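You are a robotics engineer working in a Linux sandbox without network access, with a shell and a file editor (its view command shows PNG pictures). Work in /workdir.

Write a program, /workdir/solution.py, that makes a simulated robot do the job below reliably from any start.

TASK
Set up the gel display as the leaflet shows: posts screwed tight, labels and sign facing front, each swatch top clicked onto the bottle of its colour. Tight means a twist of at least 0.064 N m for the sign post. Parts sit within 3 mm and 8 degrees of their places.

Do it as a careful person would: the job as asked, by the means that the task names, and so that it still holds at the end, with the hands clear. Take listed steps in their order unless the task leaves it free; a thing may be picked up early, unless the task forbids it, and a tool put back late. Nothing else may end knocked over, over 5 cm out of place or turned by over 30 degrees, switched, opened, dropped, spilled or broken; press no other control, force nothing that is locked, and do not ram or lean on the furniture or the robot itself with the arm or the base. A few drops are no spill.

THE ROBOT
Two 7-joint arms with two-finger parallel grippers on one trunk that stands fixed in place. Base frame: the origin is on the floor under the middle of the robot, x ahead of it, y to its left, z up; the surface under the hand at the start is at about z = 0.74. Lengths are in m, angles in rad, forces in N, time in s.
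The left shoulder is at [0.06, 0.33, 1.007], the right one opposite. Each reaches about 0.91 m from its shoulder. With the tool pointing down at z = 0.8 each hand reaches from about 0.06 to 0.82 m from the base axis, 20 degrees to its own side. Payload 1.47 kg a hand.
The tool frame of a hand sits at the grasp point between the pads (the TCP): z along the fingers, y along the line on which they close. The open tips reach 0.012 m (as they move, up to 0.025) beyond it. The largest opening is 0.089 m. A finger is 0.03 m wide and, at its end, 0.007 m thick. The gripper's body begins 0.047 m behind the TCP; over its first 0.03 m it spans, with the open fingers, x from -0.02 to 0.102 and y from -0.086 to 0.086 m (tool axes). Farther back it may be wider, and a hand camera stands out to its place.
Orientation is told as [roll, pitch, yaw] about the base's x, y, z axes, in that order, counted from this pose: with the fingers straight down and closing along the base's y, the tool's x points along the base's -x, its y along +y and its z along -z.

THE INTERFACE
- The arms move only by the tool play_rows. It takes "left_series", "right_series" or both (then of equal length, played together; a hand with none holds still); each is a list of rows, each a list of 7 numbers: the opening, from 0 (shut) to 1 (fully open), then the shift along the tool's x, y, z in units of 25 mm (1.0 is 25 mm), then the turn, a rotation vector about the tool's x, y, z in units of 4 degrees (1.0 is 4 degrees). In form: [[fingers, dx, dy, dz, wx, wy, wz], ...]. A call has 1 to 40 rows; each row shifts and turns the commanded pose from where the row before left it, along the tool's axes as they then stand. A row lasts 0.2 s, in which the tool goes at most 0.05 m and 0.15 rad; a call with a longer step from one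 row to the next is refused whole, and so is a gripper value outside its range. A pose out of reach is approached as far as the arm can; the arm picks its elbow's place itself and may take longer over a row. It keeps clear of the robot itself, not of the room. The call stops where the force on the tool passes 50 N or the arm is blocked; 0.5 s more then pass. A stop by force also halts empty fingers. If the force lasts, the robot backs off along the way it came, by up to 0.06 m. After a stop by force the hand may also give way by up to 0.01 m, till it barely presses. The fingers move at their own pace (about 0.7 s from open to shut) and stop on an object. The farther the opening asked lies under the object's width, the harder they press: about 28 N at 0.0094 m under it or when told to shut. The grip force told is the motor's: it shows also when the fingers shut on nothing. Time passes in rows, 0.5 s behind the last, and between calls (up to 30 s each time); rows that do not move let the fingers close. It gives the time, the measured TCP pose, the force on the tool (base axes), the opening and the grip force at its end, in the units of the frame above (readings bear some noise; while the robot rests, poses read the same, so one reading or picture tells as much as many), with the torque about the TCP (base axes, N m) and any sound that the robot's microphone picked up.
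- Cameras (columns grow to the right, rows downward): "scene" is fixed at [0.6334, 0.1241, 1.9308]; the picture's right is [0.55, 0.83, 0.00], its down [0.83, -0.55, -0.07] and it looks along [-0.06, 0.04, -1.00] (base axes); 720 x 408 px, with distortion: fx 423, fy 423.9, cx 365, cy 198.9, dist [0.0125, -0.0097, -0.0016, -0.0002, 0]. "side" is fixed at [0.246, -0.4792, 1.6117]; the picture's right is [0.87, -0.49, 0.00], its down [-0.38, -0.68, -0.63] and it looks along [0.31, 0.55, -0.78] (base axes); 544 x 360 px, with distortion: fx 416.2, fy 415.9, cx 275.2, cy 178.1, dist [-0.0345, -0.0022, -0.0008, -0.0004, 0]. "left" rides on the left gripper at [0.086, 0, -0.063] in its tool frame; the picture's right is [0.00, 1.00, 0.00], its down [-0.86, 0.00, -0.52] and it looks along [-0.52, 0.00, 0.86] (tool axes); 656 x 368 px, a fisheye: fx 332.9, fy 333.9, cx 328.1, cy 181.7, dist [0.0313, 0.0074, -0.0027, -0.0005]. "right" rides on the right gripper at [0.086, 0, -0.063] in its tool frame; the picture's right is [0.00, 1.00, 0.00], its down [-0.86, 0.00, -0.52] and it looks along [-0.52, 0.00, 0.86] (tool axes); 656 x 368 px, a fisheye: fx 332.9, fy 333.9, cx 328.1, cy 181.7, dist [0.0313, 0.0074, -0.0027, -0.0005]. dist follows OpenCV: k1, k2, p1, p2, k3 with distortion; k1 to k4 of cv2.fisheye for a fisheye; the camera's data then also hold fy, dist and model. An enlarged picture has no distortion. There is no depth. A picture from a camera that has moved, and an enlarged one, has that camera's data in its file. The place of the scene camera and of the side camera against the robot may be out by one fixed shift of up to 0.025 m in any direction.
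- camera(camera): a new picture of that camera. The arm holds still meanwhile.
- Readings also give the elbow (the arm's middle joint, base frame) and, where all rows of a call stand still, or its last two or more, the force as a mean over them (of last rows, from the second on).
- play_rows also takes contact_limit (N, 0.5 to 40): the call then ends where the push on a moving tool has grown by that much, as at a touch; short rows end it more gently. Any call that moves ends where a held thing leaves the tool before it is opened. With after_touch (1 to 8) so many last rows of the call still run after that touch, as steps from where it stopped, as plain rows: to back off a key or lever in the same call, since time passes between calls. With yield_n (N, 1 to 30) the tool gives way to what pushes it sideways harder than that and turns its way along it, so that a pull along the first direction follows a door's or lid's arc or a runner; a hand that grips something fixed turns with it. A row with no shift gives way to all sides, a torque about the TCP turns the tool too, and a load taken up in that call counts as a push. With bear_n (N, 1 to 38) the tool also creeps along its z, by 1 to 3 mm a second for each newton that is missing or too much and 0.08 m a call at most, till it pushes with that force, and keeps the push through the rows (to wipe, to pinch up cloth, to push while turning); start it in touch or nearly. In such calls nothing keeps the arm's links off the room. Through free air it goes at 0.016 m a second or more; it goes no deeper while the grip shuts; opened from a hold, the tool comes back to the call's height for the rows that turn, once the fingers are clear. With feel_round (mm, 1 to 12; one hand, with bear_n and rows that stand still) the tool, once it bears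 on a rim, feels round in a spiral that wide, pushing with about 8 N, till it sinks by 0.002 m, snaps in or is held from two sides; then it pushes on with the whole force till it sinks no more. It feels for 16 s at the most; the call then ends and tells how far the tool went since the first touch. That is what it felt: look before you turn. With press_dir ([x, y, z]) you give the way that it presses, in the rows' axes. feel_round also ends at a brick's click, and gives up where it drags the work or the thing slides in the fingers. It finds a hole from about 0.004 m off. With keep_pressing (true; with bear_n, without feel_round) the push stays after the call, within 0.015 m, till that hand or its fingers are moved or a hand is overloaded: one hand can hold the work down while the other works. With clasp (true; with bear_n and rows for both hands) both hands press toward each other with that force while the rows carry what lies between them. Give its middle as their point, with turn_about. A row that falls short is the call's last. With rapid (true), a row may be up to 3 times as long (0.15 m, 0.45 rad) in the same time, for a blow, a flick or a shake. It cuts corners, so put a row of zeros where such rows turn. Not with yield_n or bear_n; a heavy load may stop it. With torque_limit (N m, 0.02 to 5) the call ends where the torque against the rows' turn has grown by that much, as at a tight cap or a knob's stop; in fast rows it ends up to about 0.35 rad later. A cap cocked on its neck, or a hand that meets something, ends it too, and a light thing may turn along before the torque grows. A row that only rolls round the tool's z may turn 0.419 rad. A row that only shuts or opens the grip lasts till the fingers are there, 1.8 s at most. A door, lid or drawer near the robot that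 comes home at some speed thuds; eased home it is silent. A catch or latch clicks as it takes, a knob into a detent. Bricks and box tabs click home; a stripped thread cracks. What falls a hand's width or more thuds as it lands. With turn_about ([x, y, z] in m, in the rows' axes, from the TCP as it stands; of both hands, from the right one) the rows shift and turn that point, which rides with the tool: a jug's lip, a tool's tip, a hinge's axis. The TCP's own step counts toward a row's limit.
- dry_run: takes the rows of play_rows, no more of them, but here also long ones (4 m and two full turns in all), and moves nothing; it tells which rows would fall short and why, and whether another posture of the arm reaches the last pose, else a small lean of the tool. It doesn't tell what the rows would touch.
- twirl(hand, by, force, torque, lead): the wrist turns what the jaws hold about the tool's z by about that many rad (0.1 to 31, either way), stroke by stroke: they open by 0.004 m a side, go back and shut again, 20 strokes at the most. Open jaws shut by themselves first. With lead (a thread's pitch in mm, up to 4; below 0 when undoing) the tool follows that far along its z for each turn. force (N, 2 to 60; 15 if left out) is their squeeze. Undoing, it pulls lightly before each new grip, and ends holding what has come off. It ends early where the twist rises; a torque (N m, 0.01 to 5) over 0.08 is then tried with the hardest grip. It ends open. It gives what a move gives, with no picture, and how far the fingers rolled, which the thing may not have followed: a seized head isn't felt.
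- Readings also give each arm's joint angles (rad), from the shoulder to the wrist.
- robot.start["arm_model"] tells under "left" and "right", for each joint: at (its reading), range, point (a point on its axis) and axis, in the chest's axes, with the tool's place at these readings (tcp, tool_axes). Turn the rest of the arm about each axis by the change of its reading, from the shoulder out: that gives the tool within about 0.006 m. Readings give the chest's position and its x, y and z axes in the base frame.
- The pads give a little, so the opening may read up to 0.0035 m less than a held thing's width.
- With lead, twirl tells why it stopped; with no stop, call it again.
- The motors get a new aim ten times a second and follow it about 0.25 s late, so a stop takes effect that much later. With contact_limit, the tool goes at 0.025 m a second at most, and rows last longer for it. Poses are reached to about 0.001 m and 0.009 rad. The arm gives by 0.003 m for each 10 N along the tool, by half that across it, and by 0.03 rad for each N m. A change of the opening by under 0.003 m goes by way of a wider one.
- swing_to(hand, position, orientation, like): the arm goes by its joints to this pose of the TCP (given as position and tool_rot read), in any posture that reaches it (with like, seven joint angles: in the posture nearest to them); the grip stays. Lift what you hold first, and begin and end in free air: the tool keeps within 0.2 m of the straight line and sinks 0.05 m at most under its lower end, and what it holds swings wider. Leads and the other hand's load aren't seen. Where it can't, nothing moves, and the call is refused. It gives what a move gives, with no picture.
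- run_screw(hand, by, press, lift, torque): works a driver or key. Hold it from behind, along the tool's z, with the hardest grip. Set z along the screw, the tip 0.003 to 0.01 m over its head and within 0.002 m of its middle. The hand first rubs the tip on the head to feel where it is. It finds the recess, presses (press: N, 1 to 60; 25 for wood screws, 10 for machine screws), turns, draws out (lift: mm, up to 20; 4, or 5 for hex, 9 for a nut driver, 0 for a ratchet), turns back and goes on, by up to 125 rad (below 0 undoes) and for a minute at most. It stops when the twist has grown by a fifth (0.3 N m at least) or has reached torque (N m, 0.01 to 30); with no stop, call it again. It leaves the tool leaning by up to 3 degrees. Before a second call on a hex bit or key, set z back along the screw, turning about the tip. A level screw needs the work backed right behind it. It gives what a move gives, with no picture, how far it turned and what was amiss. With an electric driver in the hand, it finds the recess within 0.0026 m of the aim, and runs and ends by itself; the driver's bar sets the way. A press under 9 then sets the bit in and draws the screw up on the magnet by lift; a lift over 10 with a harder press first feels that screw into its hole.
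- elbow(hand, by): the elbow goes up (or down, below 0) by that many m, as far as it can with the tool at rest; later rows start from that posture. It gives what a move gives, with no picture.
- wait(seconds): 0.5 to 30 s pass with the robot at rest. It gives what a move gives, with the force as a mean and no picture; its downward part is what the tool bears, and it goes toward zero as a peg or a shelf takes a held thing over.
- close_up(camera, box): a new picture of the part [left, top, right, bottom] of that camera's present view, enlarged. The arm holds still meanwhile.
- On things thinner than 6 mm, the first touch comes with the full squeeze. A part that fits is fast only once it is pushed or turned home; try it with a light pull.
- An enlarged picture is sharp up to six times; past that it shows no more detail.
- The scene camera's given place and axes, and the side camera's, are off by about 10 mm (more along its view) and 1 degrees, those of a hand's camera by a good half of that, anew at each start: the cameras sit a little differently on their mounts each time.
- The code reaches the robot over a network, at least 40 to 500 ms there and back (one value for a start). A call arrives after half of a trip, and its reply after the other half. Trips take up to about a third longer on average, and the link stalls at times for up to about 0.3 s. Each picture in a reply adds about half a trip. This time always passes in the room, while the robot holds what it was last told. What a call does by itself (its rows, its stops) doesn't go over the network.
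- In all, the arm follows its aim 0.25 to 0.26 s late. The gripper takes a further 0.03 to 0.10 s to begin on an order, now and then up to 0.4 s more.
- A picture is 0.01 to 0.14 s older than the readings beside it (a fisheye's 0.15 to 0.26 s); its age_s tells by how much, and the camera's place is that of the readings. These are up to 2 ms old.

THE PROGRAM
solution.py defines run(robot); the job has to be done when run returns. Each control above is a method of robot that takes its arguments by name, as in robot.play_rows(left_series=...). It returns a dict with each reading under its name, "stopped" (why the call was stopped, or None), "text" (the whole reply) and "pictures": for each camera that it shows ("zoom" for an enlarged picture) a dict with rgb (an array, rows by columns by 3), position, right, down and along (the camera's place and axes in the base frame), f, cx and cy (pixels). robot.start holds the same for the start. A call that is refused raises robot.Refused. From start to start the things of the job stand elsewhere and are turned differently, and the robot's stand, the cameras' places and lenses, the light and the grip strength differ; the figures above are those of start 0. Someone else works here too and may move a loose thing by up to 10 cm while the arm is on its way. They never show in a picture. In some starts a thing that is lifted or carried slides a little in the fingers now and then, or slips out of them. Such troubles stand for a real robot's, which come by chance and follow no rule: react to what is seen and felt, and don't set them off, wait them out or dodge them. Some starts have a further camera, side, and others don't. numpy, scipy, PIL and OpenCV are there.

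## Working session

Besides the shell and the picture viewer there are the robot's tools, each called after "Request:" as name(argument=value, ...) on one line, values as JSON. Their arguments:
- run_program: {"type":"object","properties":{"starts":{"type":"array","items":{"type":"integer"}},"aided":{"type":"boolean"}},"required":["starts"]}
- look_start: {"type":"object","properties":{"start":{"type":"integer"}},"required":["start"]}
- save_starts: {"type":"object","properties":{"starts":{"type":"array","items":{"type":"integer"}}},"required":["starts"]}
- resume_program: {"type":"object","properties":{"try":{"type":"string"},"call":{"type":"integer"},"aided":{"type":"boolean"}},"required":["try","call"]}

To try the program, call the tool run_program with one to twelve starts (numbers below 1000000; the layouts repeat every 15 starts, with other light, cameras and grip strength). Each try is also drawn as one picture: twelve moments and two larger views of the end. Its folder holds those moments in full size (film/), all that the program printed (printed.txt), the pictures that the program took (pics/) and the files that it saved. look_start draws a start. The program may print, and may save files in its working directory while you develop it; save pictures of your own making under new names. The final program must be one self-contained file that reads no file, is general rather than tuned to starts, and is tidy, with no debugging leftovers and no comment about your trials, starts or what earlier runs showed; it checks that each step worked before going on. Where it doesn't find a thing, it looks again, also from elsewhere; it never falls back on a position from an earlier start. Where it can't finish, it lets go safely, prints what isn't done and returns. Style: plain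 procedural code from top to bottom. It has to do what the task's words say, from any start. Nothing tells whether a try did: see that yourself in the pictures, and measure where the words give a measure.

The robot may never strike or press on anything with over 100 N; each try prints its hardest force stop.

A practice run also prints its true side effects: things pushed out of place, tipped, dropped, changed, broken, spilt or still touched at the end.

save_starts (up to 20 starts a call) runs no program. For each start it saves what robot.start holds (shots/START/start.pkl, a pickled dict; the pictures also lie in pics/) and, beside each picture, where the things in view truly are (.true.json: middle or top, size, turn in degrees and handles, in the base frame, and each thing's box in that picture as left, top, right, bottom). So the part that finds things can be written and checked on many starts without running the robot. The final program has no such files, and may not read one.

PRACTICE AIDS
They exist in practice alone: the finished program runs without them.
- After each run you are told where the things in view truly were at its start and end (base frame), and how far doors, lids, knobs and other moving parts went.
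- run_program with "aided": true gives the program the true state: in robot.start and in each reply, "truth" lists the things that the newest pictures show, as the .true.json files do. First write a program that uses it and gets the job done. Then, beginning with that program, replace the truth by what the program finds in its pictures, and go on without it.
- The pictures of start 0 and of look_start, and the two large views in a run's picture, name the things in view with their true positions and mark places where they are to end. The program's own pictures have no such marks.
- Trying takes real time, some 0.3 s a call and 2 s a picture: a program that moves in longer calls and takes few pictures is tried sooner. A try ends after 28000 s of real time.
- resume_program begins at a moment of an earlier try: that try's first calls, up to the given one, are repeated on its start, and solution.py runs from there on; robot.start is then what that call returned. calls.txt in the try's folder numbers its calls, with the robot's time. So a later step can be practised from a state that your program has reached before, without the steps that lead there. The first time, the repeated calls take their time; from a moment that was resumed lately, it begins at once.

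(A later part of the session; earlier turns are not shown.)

```bash
cd /workdir; cat s4_find.py
```

```text
# ---------------------------------------------------------------- finding the parts

BACK_ROW = ('red', 'orange', 'yellow', 'green')
FRONT_ROW = ('teal', 'blue', 'purple', 'pink')
POSTS = ('first post', 'second post')
STEPS = (*POSTS, 'riser', *(f'{colour} {kind}' for row in (BACK_ROW, FRONT_ROW) for kind in ('bottle', 'top')
                            for colour in row), 'sign')
THINGS = ('leaflet', 'plinth', 'riser', 'holder', 'sign', *POSTS,
          *(f'{colour} {kind}' for kind in ('bottle', 'top') for colour in BACK_ROW + FRONT_ROW))
TABLE_MIDDLE = np.array([0.66, 0.08, TABLE_Z])
LOOKOUTS = ((0.42, 0.12), (0.42, 0.45), (0.75, 0.45), (0.72, 0.12), (0.75, -0.25), (0.42, -0.25))

# The share of its edges that a part shows at the least where it is truly found.
SURE = {'plinth': 0.65, 'riser': 0.72, 'sign': 0.7, 'post': 0.65, 'bottle': 0.6, 'top': 0.65, 'fallen': 0.58}

SCENE = {'error': np.eye(4), 'tied': False}    # what takes the scene camera's given pose to its true one
FITTED = []                                    # the parts that are in their places
TIGHT = []                                     # the posts that are screwed tight
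RULED_OUT = []                                 # names and places of sightings that a nearer look didn't bear out


def colour_of(name):
    paint = SHAPES[kind_of(name)]['solids'][0]['paint']
    return name.split()[0] if kind_of(name) in ('bottle', 'top') else paint


def table_grey(view):
    """The colour of the table in a picture that shows much of it."""
    rgb = chart([view], TABLE_MIDDLE, 0.4, 0.01)
    rgb = rgb[0]['rgb'][rgb[1]]
    return np.median(rgb[np.ptp(rgb, axis=1) < 0.2 * rgb.max(1)], 0)


def support(position, but):
    """The height of what lies under a place."""
    heights = [TABLE_Z]
    for name in {'holder', 'plinth', 'riser'}.intersection(PARTS) - {but}:
        body = solids_of(name)[0]
        top = body['corners'][:, 2].max()
        if (body['planes'] @ (*position[:2], top - 2 * MM, 1)).max() < 0:
            heights.append(top)
    return max(heights)


def toppled(kind, angles):
    """A small part's poses on the origin, with its axis at these angles (degrees) from the upright."""
    sides, step = {'bottle': (4, 15), 'top': (4, 20), 'post': (1, 4)}[kind]
    laid = [resting(kind, pose(turn=(lean, 0, 0)) @ spun(side * np.pi / 2))
            for lean in np.radians(angles) for side in range(sides)]
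    return [spun(np.radians(yaw)) @ T for T in laid for yaw in range(0, 360, step)]


def postures(name, position, lying=False):
    """The poses in which a thing may stand at a place, or a small part may lie there."""
    kind = kind_of(name)
    z = TABLE_Z if kind in ('leaflet', 'holder', 'plinth') else support(position, name)
    if lying:
        poses = [shifted(T, z * UP) for T in toppled(kind, (92, 113) if kind == 'top' else (90,))]
    else:
        yaws = {'leaflet': range(-111, -68, 3), 'bottle': range(-135, -45, 15), 'top': (0, 90), 'post': (0,),
                'sign': range(0, 360, 4)}.get(kind, range(0, 180, 4))
        poses = [standing(0, 0, np.radians(yaw), z) for yaw in yaws]
    return [shifted(T, (position - middle_of(kind, T)) * (1, 1, 0)) for T in poses]


def lookalikes(name, kinds=()):
    """The solids of the known things that could be taken for this one or hide it, and of those of these kinds."""
    alike = [other for other in PARTS if other != name and
             (kind_of(other) in ('leaflet', 'sign', *kinds) or colour_of(other) == colour_of(name))]
    return [body for other in alike for body in solids_of(other)]


def sightings(views, name):
    """The places on the table that show most of a thing's paint."""
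    cell, radius = 3 * MM, SHAPES[kind_of(name)]['solids'][0]['radius']
    flat, known = chart(views, TABLE_MIDDLE + 0.02 * UP, 0.66, cell)
    table = np.uint8(known & painted(flat['rgb'] / flat['grey'], 'grey'))
    _, regions, sizes, _ = cv2.connectedComponentsWithStats(cv2.morphologyEx(table, cv2.MORPH_OPEN, np.ones((7, 7))))
    table = np.pad(np.uint8(regions == np.argmax(np.r_[0, sizes[1:, cv2.CC_STAT_AREA]])), 40)
    table = cv2.morphologyEx(table, cv2.MORPH_CLOSE, np.ones((61, 61)))[40:-40, 40:-40]
    amount = np.uint8(known & slender(painted(flat['rgb'] / flat['grey'], colour_of(name)), kind_of(name), cell))
    for screen in lookalikes(name) + flat['screens']:
        fill(amount, flat, screen['corners'], 0)
    _, patches, sizes, _ = cv2.connectedComponentsWithStats(amount)
    amount[sizes[patches, cv2.CC_STAT_AREA] * cell ** 2 > (4 * radius) ** 2] = 0
    amount = cv2.GaussianBlur(np.float32(amount & table), (0, 0), min(radius / 2.5, 0.04) / cell)
    v, u = np.indices(amount.shape) - len(amount) // 2
    places = TABLE_MIDDLE + np.stack([u, -v, 0 * u], -1) * cell
    amount[(places[..., 0] < 0.2) | (places[..., 0] > 1.1) | (places[..., 1] < -0.52) | (places[..., 1] > 0.66)] = 0
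    found = []
    while len(found) < 5 and amount.max() > 0.01:
        found.append(places[np.unravel_index(amount.argmax(), amount.shape)])
        amount[norm(places - found[-1]) < max(radius, 0.03)] = 0
    return found


def outline_at(views, name, place, reach, lying=False):
    """How a thing best fits its paints near a place: its pose, the area that this explains, and its share."""
    kind, screens = kind_of(name), lookalikes(name, SMALL if lying else ())
    for within in (reach, 0.025):
        T, area, share = best(matches(views, kind, colour_of(name), postures(name, place, lying), within, screens))
        place = middle_of(kind, T)
    return T, area, share


def search(views, name):
    """Looks for a thing all over the table. Gives its pose, or None."""
    kind, places = kind_of(name), sightings(views, name)
    reach = max(0.6 * SHAPES[kind]['solids'][0]['radius'], 0.03)
    found = [outline_at(views, name, place, reach) for place in places]
    if kind not in SMALL:
        for k, (T, area, _) in enumerate(found):
            T, share = best(refine(kind, views, turned, 0.01, 0.05, 0.015, surroundings(name))
                            for turned in ((T, T @ HALF_TURN) if kind == 'plinth' else (T,)))
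            found[k] = T, area * share ** 3, share
    elif not any(share > 0.3 for _, _, share in found):
        found += [outline_at(views, name, place, reach, True) for place in places]
    ruled_out = [place for other, place in RULED_OUT if other == name]
    found = [(T, area) for T, area, share in found if share > (0.1 if kind in SMALL else 0.5)
             and all(norm(place - T[:3, 3]) > 0.01 for place in ruled_out)]
    return best(found)[0] if found else None


def overview(robot):
    """The scene camera's picture of the table, with both hands out of the way."""
    for hand in HANDS:
        rest(robot, hand)
    size = np.array(robot.start['pictures']['scene']['rgb'].shape[1::-1])
    tiles = [close_up(robot, 'scene', np.r_[size * corner, size * corner + size * 0.53])
             for corner in itertools.product((0, 0.47), repeat=2)]
    view = chart([dict(tile, pose=tile['given']) for tile in tiles], TABLE_MIDDLE, 0.72, 1.3 * MM)[0]
    view.update(given=view['pose'], pose=SCENE['error'] @ view['pose'])
    view['grey'] = table_grey(view)
    return view


def find_all(view, names):
    for name in names:
        PARTS.pop(name, None)
    for name in names:
        T = search([view], name)
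        if T is not None:
            PARTS[name] = T


def tie_scene(view, seen_at):
    """Corrects the scene camera's place, so that the plinth which it saw lies where the hands found it."""
    middle = pose(PARTS['plinth'][:3, 3])
    seen_at = min((seen_at, seen_at @ HALF_TURN), key=lambda T: apart(T, PARTS['plinth'])[1])
    rough = PARTS['plinth'] @ inv(seen_at) @ view['pose'] @ inv(view['given'])

    def error(p):
        return middle @ pose(p[:3], p[3:]) @ inv(middle) @ rough

    p, _ = align(SHAPES['plinth'], [view], lambda p, _: inv(error(p) @ view['given']) @ PARTS['plinth'],
                 (0.01, 0.01, 0.02, 0.005, 0.005, 0.01), 0.008, surroundings('plinth'))
    SCENE['error'] = error(p)
    view['pose'] = SCENE['error'] @ view['given']


def relocate(name, T):
    """Notes a thing's new pose; what is fitted to the plinth goes with it."""
    if name == 'plinth':
        for fitted in FITTED:
            PARTS[fitted] = T @ inv(PARTS['plinth']) @ PARTS[fitted]
    PARTS[name] = T


def nearer_hand(robot, position):
    """Chooses the hand for a place, and takes the other out of its way."""
    hand = HANDS[int(position[1] < 0)]
    rest(robot, other_hand(hand))
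    if twisted(hand):
        rest(robot, hand)
    return hand


def look_at(robot, hand, name, distance, slant, border=0.01, **wishes):
    travel(robot, hand, viewpoint(hand, box_of(name), distance, slant, but=[name], **wishes))
    return look(robot, hand, box_of(name), border)


def calibrate(robot, hand):
    """Finds how the hand's camera sits on its mount, and the plinth's pose, from five sides."""
    rest(robot, other_hand(hand))
    views = [look_at(robot, hand, 'plinth', distance, slant, 0.02, roll=roll) for roll, distance, slant in
             ((-2.2, 0.25, 0.55), (-1.1, 0.32, 0.85), (0, 0.25, 0.3), (1.1, 0.22, 0.85), (2.2, 0.3, 0.55))]

    def fit(T):
        return T, *align(SHAPES['plinth'], views,
                         lambda p, view: inv(view['pose'] @ pose(p[:3], p[3:6])) @ T @ standing(*p[6:], 0),
                         (0.006, 0.006, 0.012, 0.012, 0.012, 0.012, 0.02, 0.02, 0.1), 0.02, surroundings('plinth'))

    T, p, share = max(map(fit, (PARTS['plinth'], PARTS['plinth'] @ HALF_TURN)), key=lambda found: found[2])
    if share < 0.8:
        raise Setback(f'the {hand} camera could not be set on the plinth')
    ARMS[hand]['error'] = ARMS[hand]['error'] @ pose(p[:3], p[3:6])
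    ARMS[hand]['grey'] = np.median([table_grey(view) for view in views], 0)
    relocate('plinth', T @ standing(*p[6:], 0))


def sight_plinth(robot, hand):
    """Measures the plinth anew after it was touched."""
    view = look_at(robot, hand, 'plinth', 0.3, 0.5, 0.02)
    T, share = refine('plinth', [view], PARTS['plinth'], 5 * MM, 0.03, 0.01, surroundings('plinth'))
    if share < SURE['plinth']:
        raise Setback('the plinth has moved')
    relocate('plinth', T)


def seek(robot, names, last_seen):
    """Looks with the hands for what the scene camera didn't find: where it was last, then all over the table."""
    spots = [last_seen[name][:3, 3] for name in names if name in last_seen and name not in PARTS]
    for spot in spots + [np.array((x, y, TABLE_Z)) for x, y in LOOKOUTS]:
        missing = [name for name in names if name not in PARTS]
        if not missing:
            return
        hand = nearer_hand(robot, spot)
        square = oblong(130, 130, 0) + (*spot[:2], TABLE_Z)
        travel(robot, hand, viewpoint(hand, square, 0.4, 0.35, but=PARTS))
        view = look(robot, hand, square, 0.15)
        find_all(dict(view, grey=table_grey(view)), missing)


def get_bearings(robot):
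    """Finds all things, and brings the three cameras to agree."""
    scene = overview(robot)
    find_all(scene, ('leaflet', 'plinth'))
    seek(robot, ['plinth'], {})
    if 'plinth' not in PARTS:
        raise Setback('the plinth was not seen')
    seen_at = PARTS['plinth']
    view = look_at(robot, 'left', 'plinth', 0.36, 0.4, 0.06)
    find_all(dict(view, grey=table_grey(view)), ['plinth'])
    if 'plinth' not in PARTS:
        raise Setback('the plinth was not seen from near by')
    tie_scene(scene, seen_at)
    find_all(scene, THINGS)
    seen_at = PARTS['plinth']
    for hand in HANDS:
        calibrate(robot, hand)
    tie_scene(scene, seen_at)
    find_all(scene, [name for name in THINGS if name != 'plinth'])
    SCENE['tied'] = True
    seek(robot, STEPS, {})


def label_side(views, T, screens):
    """A bottle's pose turned so that its front is the face on which writing shows, or None."""
    patch = np.array([[(x, -15.4, z) for x in np.linspace(-8.5, 8.5, 35)] for z in np.linspace(15, 30, 31)]) * MM
    fits = [(None, 0.05)]
    for view, quarter in itertools.product(views, range(4)):
        turned, eye = T @ spun(quarter * np.pi / 2), view['pose'][:3, 3]
        points = apply(turned, patch)
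        facing = unit(points.mean((0, 1)) - eye) @ turned[:3, 1]
        if facing > 0.25 and hidden(eye, points.reshape(-1, 3), screens + view['screens']).mean() < 0.2:
            rgb = sample(cv2.GaussianBlur(view['rgb'], (0, 0), 1), project(view, points)) / view['grey']
            light = rgb.mean(2)
            writing = np.mean(abs(light - cv2.GaussianBlur(light, (0, 0), 3))) / light.mean()
            if np.mean(np.ptp(rgb, axis=2) < 0.25 * rgb.max(2)) > 0.7:
                fits.append((turned, writing))
    return best(fits)[0]


def nail_side(views, T, screens):
    """A top's pose turned so that its nail fits the pictures, or None where that is in doubt."""
    fits = [refine('top', views, T @ spun(turn), MM, 0.3, 2 * MM, screens) for turn in np.arange(10) * np.pi / 5]
    T, share = best(fits)
    rival = max(other for turned, other in fits if apart(turned, T)[1] > 0.3)
    return T if share > max(rival + 0.035, SURE['top']) else None


def first_sight(view, name):
    """A part's rough pose in a picture of the place where it was seen, or None where its paint doesn't show."""
    kind, T = kind_of(name), PARTS[name]
    if kind in SMALL:
        fits = [outline_at([view], name, middle_of(kind, T), 0.025, lying) for lying in (False, True)]
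    else:
        fits = matches([view], kind, colour_of(name), [T], 0.025, lookalikes(name))
    T, area, _ = best(fits)
    return T if area > 0 else None


def levels(T, eye):
    """The poses, on the table and on the holder, that look like this one from an eye."""
    ray = T[:3, 3] + 0.03 * UP - eye
    return [shifted(T, ray * (z - T[2, 3]) / ray[2]) for z in (TABLE_Z, TABLE_Z + 0.01)]


def measure_standing(robot, hand, name):
    """Measures a part that stands, from as many sides as it takes. Tells whether its place and front were made out."""
    kind, screens = kind_of(name), surroundings(name)
    distance, slant = {'bottle': (0.17, 0.7), 'top': (0.16, 0.85), 'post': (0.26, 0.9)}.get(kind, (0.27, 0.7))
    front = yaw_of(PARTS[name]) - np.pi / 2 if kind in ('bottle', 'sign') else -2.2 * SIDE[hand]
    spin = {'bottle': 0.2, 'top': 0, 'post': 0}.get(kind, 0.03)
    views = []
    for turn in (-0.5, 0.5, 0, 1) if kind == 'sign' else np.arange(4) * np.pi / 2 * SIDE[hand]:
        view = look_at(robot, hand, name, distance, slant, 0.01 if views else 0.025, bearing=front + turn)
        T = PARTS[name] if views else first_sight(view, name)
        if T is None or leans(T):
            break
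        starts = [T]
        if kind in ('post', 'sign'):
            away = unit((T - view['pose'])[:3, 3] * (1, 1, 0))
            starts += levels(T, views[0]['pose'][:3, 3]) if views else [shifted(T, k * MM * away) for k in (-7, 7)]
        T, share = best(refine(kind, views + [view], start, 3 * MM, spin, 4 * MM, screens) for start in starts)
        if share < (0.4 if kind == 'top' else SURE[kind]):
            continue
        views.append(view)
        PARTS[name] = T
        if kind == 'bottle':
            T = label_side(views, T, screens)
        elif len(views) < 2 and kind != 'riser':
            continue
        elif kind == 'top':
            T = nail_side(views, T, screens)
        if T is not None:
            PARTS[name] = refine(kind, views, T, MM, spin, 1.5 * MM, screens)[0]
            return True
    return False


def fallen_pose(views, name):
    """The pose of a small part that lies or leans anyhow, and its share of edges, from pictures of several sides."""
    kind, screens = kind_of(name), surroundings(name)
    eyes, middle = [view['pose'][:3, 3] for view in views], middle_of(kind, PARTS[name])
    turns = toppled(kind, {'bottle': (8, 30, 60, 75, 90, 105), 'top': (10, 30, 50, 70, 92, 113, 135, 160),
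                           'post': (68, 80, 90, 100, 112)}[kind])
    for reach in (0.035, 0.008):
        poses = [shifted(T, middle - middle_of(kind, T)) for T in turns]
        found = zip(*(matches([view], kind, colour_of(name), poses, reach, lookalikes(name, SMALL)) for view in views))
        starts = []
        for fits in sorted(found, key=lambda fits: -sum(area for _, area, _ in fits))[:10]:
            middles = [middle_of(kind, T) for T, _, _ in fits]
            if sum(area > 0 for _, area, _ in fits) > 1:
                starts.append(shifted(fits[0][0], crossing(eyes, middles) - middles[0]))
        if not starts:
            return None, 0.0
        middle = middle_of(kind, starts[0])
    for reach in (5 * MM, 3 * MM):
        T, share = best(refine(kind, views, start, 3 * MM, 0.2, reach, screens, 3 * MM, 0.2) for start in starts)
        starts = [T @ spun(k * np.pi / 4) for k in range(1 if kind == 'post' else 8)]
    above = foot_of(kind, T)[2] - TABLE_Z
    return shifted(T, -above * UP if above < 2 * MM else 0 * UP), share


def measure_fallen(robot, hand, name):
    """Measures a small part from three sides above it. Tells whether it was made out."""
    distance, border = (0.3, 0.07) if kind_of(name) == 'post' else (0.18, 0.035)
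    views = [look_at(robot, hand, name, distance, 0.35, border, bearing=turn * SIDE[hand]) for turn in (-2.1, 0, 2.1)]
    T, share = fallen_pose(views, name)
    if share > SURE['fallen']:
        PARTS[name] = T
    return share > SURE['fallen']


def inspect(robot, hand, name):
    """Measures a loose part from near by. Tells whether it stands, with its front known."""
    seen_at = PARTS[name][:3, 3]
    if measure_standing(robot, hand, name):
        return True
    if kind_of(name) not in SMALL or not measure_fallen(robot, hand, name):
        RULED_OUT.append((name, seen_at))
        raise Setback(f'the {name} is not where it was seen')
    return False


# ---------------------------------------------------------------- checking the display


def base_of(name):
    """The part that carries this one."""
    colour = colour_of(name)
    return f'{colour} bottle' if kind_of(name) == 'top' else 'riser' if colour in BACK_ROW else 'plinth'


def goal_of(name):
    """A part's place on the display, as the leaflet shows it."""
    kind, colour, P = kind_of(name), colour_of(name), PARTS['plinth']
    if kind == 'top':
        x, y, z = apply(PARTS[base_of(name)], (0, 0, 0.062))
        return standing(x, y, yaw_of(P), z)
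    if colour in BACK_ROW:
        x, y = apply(PARTS['riser'], (SLOTS_X[BACK_ROW.index(colour)] * MM, 0, 0))[:2]
        return standing(x, y, yaw_of(P), TABLE_Z + 0.056)
    if kind == 'bottle':
        return P @ pose(np.array([SLOTS_X[FRONT_ROW.index(colour)], FRONT_Y, 14]) * MM)
    if kind == 'post':
        return P @ pose(np.array([*STUDS[POSTS.index(name)], 22 if name in TIGHT else 25]) * MM)
    return P @ pose(np.array((0, BACK_Y, 22) if kind == 'riser' else (0, STUDS[0][1], 172)) * MM)


def goals_of(name):
    """A part's place, in each of the turns that look alike."""
    count = {'post': 8, 'riser': 2}.get(kind_of(name), 1)
    return [goal_of(name) @ spun(2 * np.pi * k / count) for k in range(count)]


def off_goal(name, T):
    """How far a pose is from a part's place: sideways, in height and in angle."""
    off = (T - goal_of(name))[:3, 3]
    turned = lean_of(T) if kind_of(name) == 'post' else min(apart(T, goal)[1] for goal in goals_of(name))
    return norm(off[:2]), off[2], turned


def at_place(name):
    """Whether a part stands at its place, however well."""
    return (name in PARTS and base_of(name) in ('plinth', *FITTED)
            and norm((PARTS[name] - goal_of(name))[:3, 3]) < 0.011 and lean_of(PARTS[name]) < 0.4)


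def sits_well(name, turn=0.12):
    aside, high, turned = off_goal(name, PARTS[name])
    return aside < 4 * MM and high < 3 * MM and turned < turn


def see_at_place(robot, hand, name, views, least):
    """Looks for a part at its place: in these pictures, then in a new one from the front. Tells whether it is there."""
    kind = kind_of(name)
    spin = {'post': 0, 'bottle': 0.05, 'top': 0.05}.get(kind, 0.01)
    PARTS[name] = goal_of(name)
    for again in (True, False):
        for height in (0, 5 * MM):
            T, share = refine(kind, views, shifted(goal_of(name), height * UP), 1.5 * MM, spin, 4 * MM,
                              surroundings(name), 1.5 * MM if len(views) > 1 and kind != 'post' else 0)
            if share > least:
                PARTS[name] = T
                return True
        if again:
            views = [look_at(robot, hand, name, 0.22, 0.7, bearing=yaw_of(PARTS['plinth']) - np.pi / 2)]
    del PARTS[name]
    return False


def audit(robot):
    """Looks over the display from the front, and strikes off what doesn't sit well. Gives the parts that stand on it."""
    front = yaw_of(PARTS['plinth']) - np.pi / 2
    hand = nearer_hand(robot, apply(PARTS['plinth'], (0, -0.3, 0)))
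    coming = [name for name in STEPS if name not in FITTED][:1]
    box = np.vstack([box_of('plinth'), *(box_of(name, goal_of(name)) for name in FITTED + coming)])
    views = []
    for turn in (-0.5, 0.5):
        travel(robot, hand, viewpoint(hand, box, 0.36, 0.85, front + turn, but=PARTS))
        views.append(look(robot, hand, box))
    T, share = refine('plinth', views, PARTS['plinth'], 5 * MM, 0.03, 0.01, surroundings('plinth'))
    if share < SURE['plinth']:
        raise Setback('the plinth has moved')
    relocate('plinth', T)
    there = []
    for name in sorted(FITTED + coming, key=STEPS.index):
        last_seen = PARTS.get(name)
        if base_of(name) in ('plinth', *there) and see_at_place(robot, hand, name, views, 0.75):
            there.append(name)
        elif last_seen is not None:
            PARTS[name] = last_seen
    FITTED[:] = [name for name in FITTED if name in there and (name in TIGHT or sits_well(name))]
    TIGHT[:] = [name for name in TIGHT if name in FITTED]
    return there


def out_of_view(scene, name):
    """Whether a part stands, for all that is known, where the scene camera doesn't see it."""
    if name not in PARTS or any(other == name for other, _ in RULED_OUT):
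        return False
    return not sample(scene['rgb'], project(scene, box_of(name))).any(1).all()


def survey(robot):
    """Finds anew the plinth, what stands on it and what is still loose."""
    scene, last_seen = overview(robot), dict(PARTS)
    T, share = refine('plinth', [scene], PARTS['plinth'], 0.01, 0.1, 0.03, surroundings('plinth'))
    if share < SURE['plinth']:
        T = search([scene], 'plinth')
    if T is None:
        raise Setback('the plinth was not seen')
    relocate('plinth', T)
    there = audit(robot)
    loose = [name for name in STEPS if name not in there]
    find_all(scene, [name for name in loose if not out_of_view(scene, name)])
    seek(robot, loose, last_seen)
    if not all(name in PARTS for name in loose):
        RULED_OUT.clear()
        find_all(scene, [name for name in loose if name not in PARTS])
```

```bash
cd /workdir; sed -n 1,340p s5_job.py
```

```text
# ---------------------------------------------------------------- choosing grips

FINGER_TIP = 0.025
FINGER_HALF = 0.0155
WIDTH = {'bottle': 0.018, 'top': 0.024, 'post': 0.014}
FACETS = {'bottle': 16, 'top': 12, 'post': 24}
SLANT = np.pi / 4

# Where a fallen part can be held, the best place first: the height on its axis, the width there, and the spins
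# that suit (degrees; none are given where it is round).
HOLDS = {'bottle': ((0.057, 0.018, ()), (0.02, 0.03, (0, 90, 180, 270))),
         'top': ((0.0065, 0.024, ()), (0.027, 0.013, (90, 270))),
         'post': ((0.11, 0.014, ()), (0.075, 0.014, ()))}


def grip(width, spare, low, spin, tilt, skew=0.0, shift=9 * MM, at=(0, 0)):
    """A way to hold a part: the tool's pose in the part's frame, with the openings before and after.

    The pads reach down to the height low. The tool is spun about the part's upright axis, tilted
    about the line on which it closes, and skewed across it; a skewed part comes round to the pads.
    """
    corner = -np.clip(tilt / 0.4, -1, 1) * shift
    pinch = standing(*at, spin, low + (FINGER_HALF - abs(corner)) * np.sin(abs(tilt))) @ pose(turn=(0, np.pi, 0))
    tool = pose(turn=(0, tilt, 0)) @ pose((-corner, 0, -FINGER_TIP))
    middle = pose((0, 0, -0.012))
    return {'pose': pinch @ middle @ pose(turn=(skew, 0, 0)) @ inv(middle) @ tool, 'held': inv(pinch @ tool), 'width': width,
            'opening': width + spare, 'tilt': abs(tilt), 'cost': abs(tilt) + 1.5 * abs(skew) + 3 * np.sqrt(norm(at))}


@functools.cache
def grips(kind):
    """The ways to hold a part that stands."""
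    tilts, halves = np.radians([0, 10, -10, 20, -20, 30, -30, 40, -40, 50, -50]), (0, np.pi)
    if kind == 'sign':
        return [grip(0.014, 0.025 + 0.06 * abs(skew), 0.028, spin, tilt, skew)
                for spin, tilt, skew in itertools.product(halves, tilts[:5], np.radians(np.arange(-40, 41, 5)))]
    if kind == 'riser':
        by_sides = [grip(0.048, 0.018 + 0.05 * abs(skew), 0.012, spin, tilt, skew, 0, (x, 0))
                    for spin, tilt, skew, x in itertools.product(halves, tilts, np.radians([0, 8, -8]),
                                                                 (0, 0.035, -0.035, 0.07, -0.07, 0.105, -0.105))
                    if abs(tilt) > 0.4 or not x]
        by_pockets = [grip(0.031, 0.013, 0.0355, spin + np.pi / 2, side * tilt, 0, FINGER_HALF - 3 * MM, (x, 0))
                      for spin, side, tilt, x in itertools.product(halves, (1, -1), np.radians(np.arange(30, 61, 5)),
                                                                   (0, 0.062, -0.062))]
        return by_sides + by_pockets
    low = {'bottle': 0.045, 'top': 0.002, 'post': 0.108}[kind]
    spins = (np.arange(FACETS[kind]) + 0.5) * 2 * np.pi / FACETS[kind]    # held by its flats, a part doesn't turn in the pads
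    centred = [grip(WIDTH[kind], 0.016, low, spin, tilt) for spin, tilt in itertools.product(spins, tilts)]
    by_edge = [grip(WIDTH[kind], 0.012, low, spin, 0, at=side * np.array((np.cos(spin), np.sin(spin))))
               for spin, side in itertools.product(spins, (0.0105, -0.0105))]
    return centred + by_edge


def side_grip(hold, spin, tilt, aside, depth):
    """A way to hold a small part across its axis, with the tool tilted any amount from its head.

    The place held lies this far aside from the middle of the pads and this deep behind their ends.
    """
    height, width, _ = hold
    tool = standing(0, 0, spin, height) @ pose(turn=(0, np.pi + tilt, 0)) @ pose((aside, 0, depth - FINGER_TIP))
    return {'pose': tool, 'held': inv(tool), 'width': width, 'opening': width + 0.012, 'tilt': abs(tilt),
            'cost': 0.3 * abs(tilt) + 0.003 / (depth + 0.003) + 12 * abs(aside)}


def level_spin(T):
    """The spin of a grip whose pads close level on a part at this pose."""
    return np.arctan2(T[2, 1], T[2, 0])


def side_grips(hold, T):
    """The ways to hold a small part at the pose T, from all sides but from below."""
    spins = np.radians(hold[2]) if hold[2] else level_spin(T) + np.arange(24) * np.pi / 12
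    return [side_grip(hold, spin, tilt, aside * MM, depth * MM)
            for spin, tilt in itertools.product(spins, np.arange(-11, 12) * np.pi / 12)
            if (T @ side_grip(hold, spin, tilt, 0, 0)['pose'])[2, 2] < -0.55
            for aside, depth in itertools.product((0, 7, -7, 12, -12), (9, 5, 1.5, 0))]


def standoff(name, T):
    """The pose, back along the tool, at which the fingers are just clear of a part that they would hold at T."""
    if kind_of(name) not in SMALL:
        return T @ pose((0, 0, -0.05))
    corners = apply(inv(T), box_of(name, np.eye(4)))
    return T @ pose((0, 0, min(corners[:, 2].min() - FINGER_TIP, -0.02) - 0.008))


def room(hand, name, way, T, around):
    """How much room the open hand has round a part at the pose T; below zero where it can't take it there."""
    tool, back = T @ way['pose'], T @ standoff(name, way['pose'])
    if tool[2, 2] > -0.3 or not all(reachable(hand, P) for P in (tool, back, shifted(tool, 0.025 * UP))):
        return -1.0
    least = 0.012
    for P in (tool, shifted(tool, (back - tool)[:3, 3] / 2), back):
        solids = hand_solids(hand, P, way['opening'])
        if lowest(solids) < TABLE_Z + 2 * MM or lowest(solids[:2]) < TABLE_Z + 0.01:
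            return -1.0
        least = gap(solids, around, least)
        if least < 0:
            break
    return least


def usable(hand, name, ways, T, margin=3 * MM):
    """Those of the grips that fit round a part at the pose T, each with a cost, the cheapest first."""
    around = [body for body in obstacles(hand, name) if norm(body['middle'] - T[:3, 3]) < body['radius'] + 0.5]
    found = []
    for way in ways:
        clear = room(hand, name, way, T, around)
        if clear > margin:
            roll = abs(roll_of(hand, T @ way['pose']))
            blind = hidden((T @ way['pose'] @ MOUNT)[:3, 3], (box_of(name, T) + T[:3, 3]) / 2 + 0.01 * UP, around, 2 * MM).mean()
            found.append((way['cost'] + 50 * (0.012 - clear) + max(0, roll - 2.2) + 0.02 * roll + 0.3 * blind, way))
    return sorted(found, key=lambda pair: pair[0])


def settled(way):
    """A grip as it is once the part has come round to the pads."""
    return dict(way, pose=inv(way['held']))


def free_places(hand, name, posture, keep_clear=()):
    """Poses on the open table where a part can wait in a posture, those handy for this hand first."""
    around = surroundings(name) + list(keep_clear)
    spots = sorted(itertools.product(np.arange(0.34, 0.66, 0.03), np.arange(-0.38, 0.48, 0.03)),
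                   key=lambda spot: norm(np.subtract(spot, (0.42, 0.28 * SIDE[hand]))))
    for (x, y), yaw in itertools.product(spots, np.arange(12) * np.pi / 6):
        T = standing(x, y, yaw) @ posture
        corners = box_of(name, T)
        if (corners[:, 0].min() > 0.3 and -0.42 < corners[:, 1].min() and corners[:, 1].max() < 0.53
                and gap(placed(SHAPES[kind_of(name)]['solids'], T), around, 0.045) >= 0.045):
            yield T


def way_station(hand, name, ways, posture, onward=(), keep_clear=()):
    """One of these grips and a free place to which it takes a part, where one of the onward grips fits; or None."""
    for T in itertools.islice(free_places(hand, name, posture, keep_clear), 240 if ways else 0):
        if not onward or all(usable(hand, name, onward, swivelled(T, angle)) for angle in (-0.2, 0.2)):
            for way in ways[:12]:
                if usable(hand, name, [settled(way)], T):
                    return way, T, False


def release(kind, way):
    """The posture in which a grip lets a small part go on the table: standing if it can, else lying; or None."""
    back, across = -way['pose'][:3, 2], way['pose'][:3, 1]
    over = across * (1 if np.cross(back, UP) @ across > 0 else -1)
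    fingers = placed(gripper(int(way['opening'] / MM)), way['pose'])
    lean, fall = (0.55, 0.012) if kind == 'top' else (0, 2 * MM)    # a top rights itself
    for angle in (np.clip(way['tilt'] - SLANT, 0, lean), np.pi / 2):
        T = resting(kind, pose(turn=angle * over))
        hover = max(0, 3 * MM - lowest(placed(fingers, T)))
        if abs(way['tilt'] - angle) < SLANT + 0.1 and hover < fall:
            return shifted(T, hover * UP)


def plan_rescue(hand, name, keep_clear):
    """A grip and a free place to stand a small part up, or else to lay it where that can be done."""
    kind, T = kind_of(name), PARTS[name]
    for hold in HOLDS.get(kind, ()):
        options = [(cost, way, release(kind, way)) for cost, way in usable(hand, name, side_grips(hold, T), T, MM)]
        options = [(cost + lean_of(posture), way, posture) for cost, way, posture in options if posture is not None]
        for _, way, posture in sorted(options, key=lambda option: option[0])[:10]:
            slanted = side_grip(HOLDS[kind][0], level_spin(posture) + np.pi, -SLANT, 0.012, 1.5 * MM)
            found = way_station(hand, name, [way], posture, [slanted] if lean_of(posture) > 1 else [], keep_clear)
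            if found:
                return found


def plan(hand, name, goals, keep_clear=()):
    """A grip that takes a part to one of its goals or, failing that, to a place from which another grip does.

    Gives the grip, the pose to which it takes the part, and whether that is a goal; or None.
    """
    kind = kind_of(name)
    steepest = {'post': 0.8, 'sign': 0.4}.get(kind, 0.2)
    here = [] if leans(PARTS[name]) else usable(hand, name, grips(kind), PARTS[name])
    direct = [(cost + more, way, goal) for cost, way in [pair for pair in here if pair[1]['tilt'] < steepest][:40]
              for goal in goals for more, _ in usable(hand, name, [settled(way)], goal)]
    if direct:
        return *min(direct, key=lambda option: option[0])[1:], True
    upright = [way for way in grips(kind) if way['cost'] == 0]
    onward = [way for goal in goals[:2] for _, way in usable(hand, name, upright, goal)[:8]]
    if onward or not goals:
        return way_station(hand, name, [way for _, way in here], np.eye(4), onward, keep_clear)


def choose(robot, hand, name, goals, keep_clear=()):
    """Plans with this hand or else with the other. Gives the hand and its plan, or None."""
    for plainly, hand in itertools.product((True, False), (hand, other_hand(hand))):
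        rest(robot, other_hand(hand))
        found = plan(hand, name, goals, keep_clear) if plainly else plan_rescue(hand, name, keep_clear)
        if found:
            return hand, *found


def grip_in_place(robot, name):
    """A hand and an upright grip for a part that stands at its place."""
    upright = [way for way in grips(kind_of(name)) if way['cost'] < 0.2]
    for hand in sorted(HANDS, key=lambda hand: apart(ARMS[hand]['pose'], PARTS[name])[0]):
        rest(robot, other_hand(hand))
        ways = usable(hand, name, [way for way in upright if kind_of(name) != 'post' or not way['tilt']], PARTS[name])
        if ways:
            return hand, ways[0][1]
    raise Setback(f'no grip was found for the {name} at its place')


# ---------------------------------------------------------------- picking and placing

HELD = 0.63    # the share of its edges that a part shows at the least where it truly lies in the hand


def close_on(robot, hand, name, way):
    """Comes up to a part, looks once more, and shuts the fingers on it."""
    kind, arm = kind_of(name), ARMS[hand]
    back = standoff(name, way['pose'])
    open_to(robot, hand, way['opening'])
    travel(robot, hand, PARTS[name] @ back)
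    view = look(robot, hand, near(box_of(name), arm['pose'][:3, 3]))
    spin = 0 if leans(PARTS[name]) else {'post': 0, 'bottle': 0, 'top': 0.05}.get(kind, 0.01)
    T, share = refine(kind, [view], PARTS[name], 1.5 * MM, spin, 3 * MM, surroundings(name))
    if share < SURE['fallen' if leans(T) else kind] or apart(T, PARTS[name])[0] > 5 * MM:
        raise Setback(f'the {name} has moved')
    if kind == 'top':    # this look and the earlier ones tell its turn equally well
        T = swivelled(T, wrap(yaw_of(PARTS[name]) - yaw_of(T)) / 2)
    relocate(name, T)
    rows = rows_between(arm['pose'], T @ back, 0.005) + rows_between(T @ back, T @ way['pose'], 0.005)
    stopped = play(robot, hand, rows + still(2), contact_limit=5)['stopped']
    if apart(arm['pose'], T @ way['pose'])[0] > (3 if stopped else 5) * MM:
        line(robot, hand, T @ back)
        raise Setback(f'the {hand} hand met something at the {name}')
    open_to(robot, hand, 0)


def near(points, centre, reach=0.09):
    """The points, each drawn in to within reach of the centre."""
    return centre + (points - centre) * np.minimum(1, reach / norm((points - centre)[:, :2]))[:, None] ** (1, 1, 0)


def take_hold(robot, hand, name, way):
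    arm = ARMS[hand]
    close_on(robot, hand, name, way)
    short = (inv(arm['pose']) @ PARTS.pop(name) @ way['pose'])[:3, 3]
    arm['load'] = {'name': name, 'pose': shifted(way['held'], short * (1, 0, 1)), 'way': settled(way)}


def pick_up(robot, hand, name, way):
    take_hold(robot, hand, name, way)
    line(robot, hand, shifted(ARMS[hand]['pose'], 0.025 * UP), 0.005)
    open_to(robot, hand, 0)
    check_hold(hand)
    if kind_of(name) not in SMALL:
        measure_load(robot, hand, [hand])


def check_hold(hand):
    arm = ARMS[hand]
    if abs(arm['width'] - arm['load']['way']['width']) > 5 * MM:
        raise Setback(f"the {arm['load']['name']} is not rightly in the {hand} hand")


def carried(hand):
    """The pose of what a hand holds."""
    return ARMS[hand]['pose'] @ ARMS[hand]['load']['pose']


def tool_for(hand, T):
    """The tool's pose that brings what it holds to the pose T."""
    return T @ inv(ARMS[hand]['load']['pose'])


def fit_load(robot, hand, eyes, border=0.01):
    """Finds how a part lies in the hand, by these hands' cameras. Gives that pose, its share of edges and the pictures."""
    arm, load = ARMS[hand], ARMS[hand]['load']
    kind, box = kind_of(load['name']), box_of(load['name'], carried(hand))
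    views = [look(robot, eye, near(box, arm['pose'][:3, 3]) if eye == hand else box, border) for eye in eyes]
    pads, down = pose((0, 0, 0.015)), unit(-UP @ arm['pose'][:3, :3] * (1, 0, 1))
    spread = (3 * MM, 0.3 * MM, 2 * MM if len(eyes) > 1 or kind == 'riser' else 1e-6, 0.004, 0.03)
    found = (None, 0.0)
    for swung, slid in itertools.product((0, 0.12, -0.12, 0.25, -0.25), (*np.arange(0, SLIDE[kind] + 0.005, 0.008), -0.008)):
        def held(p):
            shift = (slid + p[0]) * down + (0, p[1], 0) + p[2] * np.cross((0, 1, 0), down)
            return pads @ pose(shift, (p[3], swung + p[4], 0)) @ inv(pads) @ load['pose']

        p, share = align(SHAPES[kind], views, lambda p, view: inv(view['pose']) @ arm['pose'] @ held(p),
                         spread, 6 * MM, surroundings())
        if found[0] is None or share > found[1] + 0.05:
            found = held(p), share
        if share > 0.83:
            break
    return *found, views


def measure_load(robot, hand, eyes, border=0.01):
    """Checks that the part is still held, and notes where it has slid to. Gives the pictures."""
    load = ARMS[hand]['load']
    check_hold(hand)
    held, share, views = fit_load(robot, hand, eyes, border)
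    if share < HELD:
        raise Setback(f"the {load['name']} has slid in the {hand} hand")
    shift, turn = apart(held, load['pose'])
    if len(eyes) > 1 or shift > 2.2 * MM or turn > 0.07:
        load['pose'] = held
    return views


def lower(robot, hand, goal, force=3.0):
    """Brings the load over its goal and down till it touches."""
    above = shifted(goal, UP * (carried(hand) - goal)[2, 3])
    line(robot, hand, tool_for(hand, above))
    rows = rows_between(ARMS[hand]['pose'], tool_for(hand, shifted(goal, -0.03 * UP)), 2 * MM)
    return play(robot, hand, rows + still(1), contact_limit=force)


def press(robot, hand, force, **options):
    """Pushes the load straight down."""
    way = (-UP @ ARMS[hand]['pose'][:3, :3]).tolist()
    return play(robot, hand, still(6), bear_n=force, press_dir=way, **options)


def raise_load(robot, hand, by):
    """Lifts the load gently. Tells whether it came free."""
    rows = rows_between(ARMS[hand]['pose'], shifted(ARMS[hand]['pose'], by * UP), 3 * MM)
    return not play(robot, hand, rows + still(2), contact_limit=6)['stopped']


def let_go(robot, hand):
    """Opens the fingers and draws them back."""
    arm, load = ARMS[hand], ARMS[hand]['load']
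    PARTS[load['name']] = carried(hand)
    arm['load'] = None
    open_to(robot, hand, load['way']['opening'])
    line(robot, hand, PARTS[load['name']] @ standoff(load['name'], inv(load['pose'])), 0.008)


def set_down(robot, hand, T, margin=0.005):
    """Puts the load on the table, feeling its way down."""
    load = ARMS[hand]['load']
    travel(robot, hand, tool_for(hand, shifted(T, (SLIDE[kind_of(load['name'])] + margin) * UP)))
```

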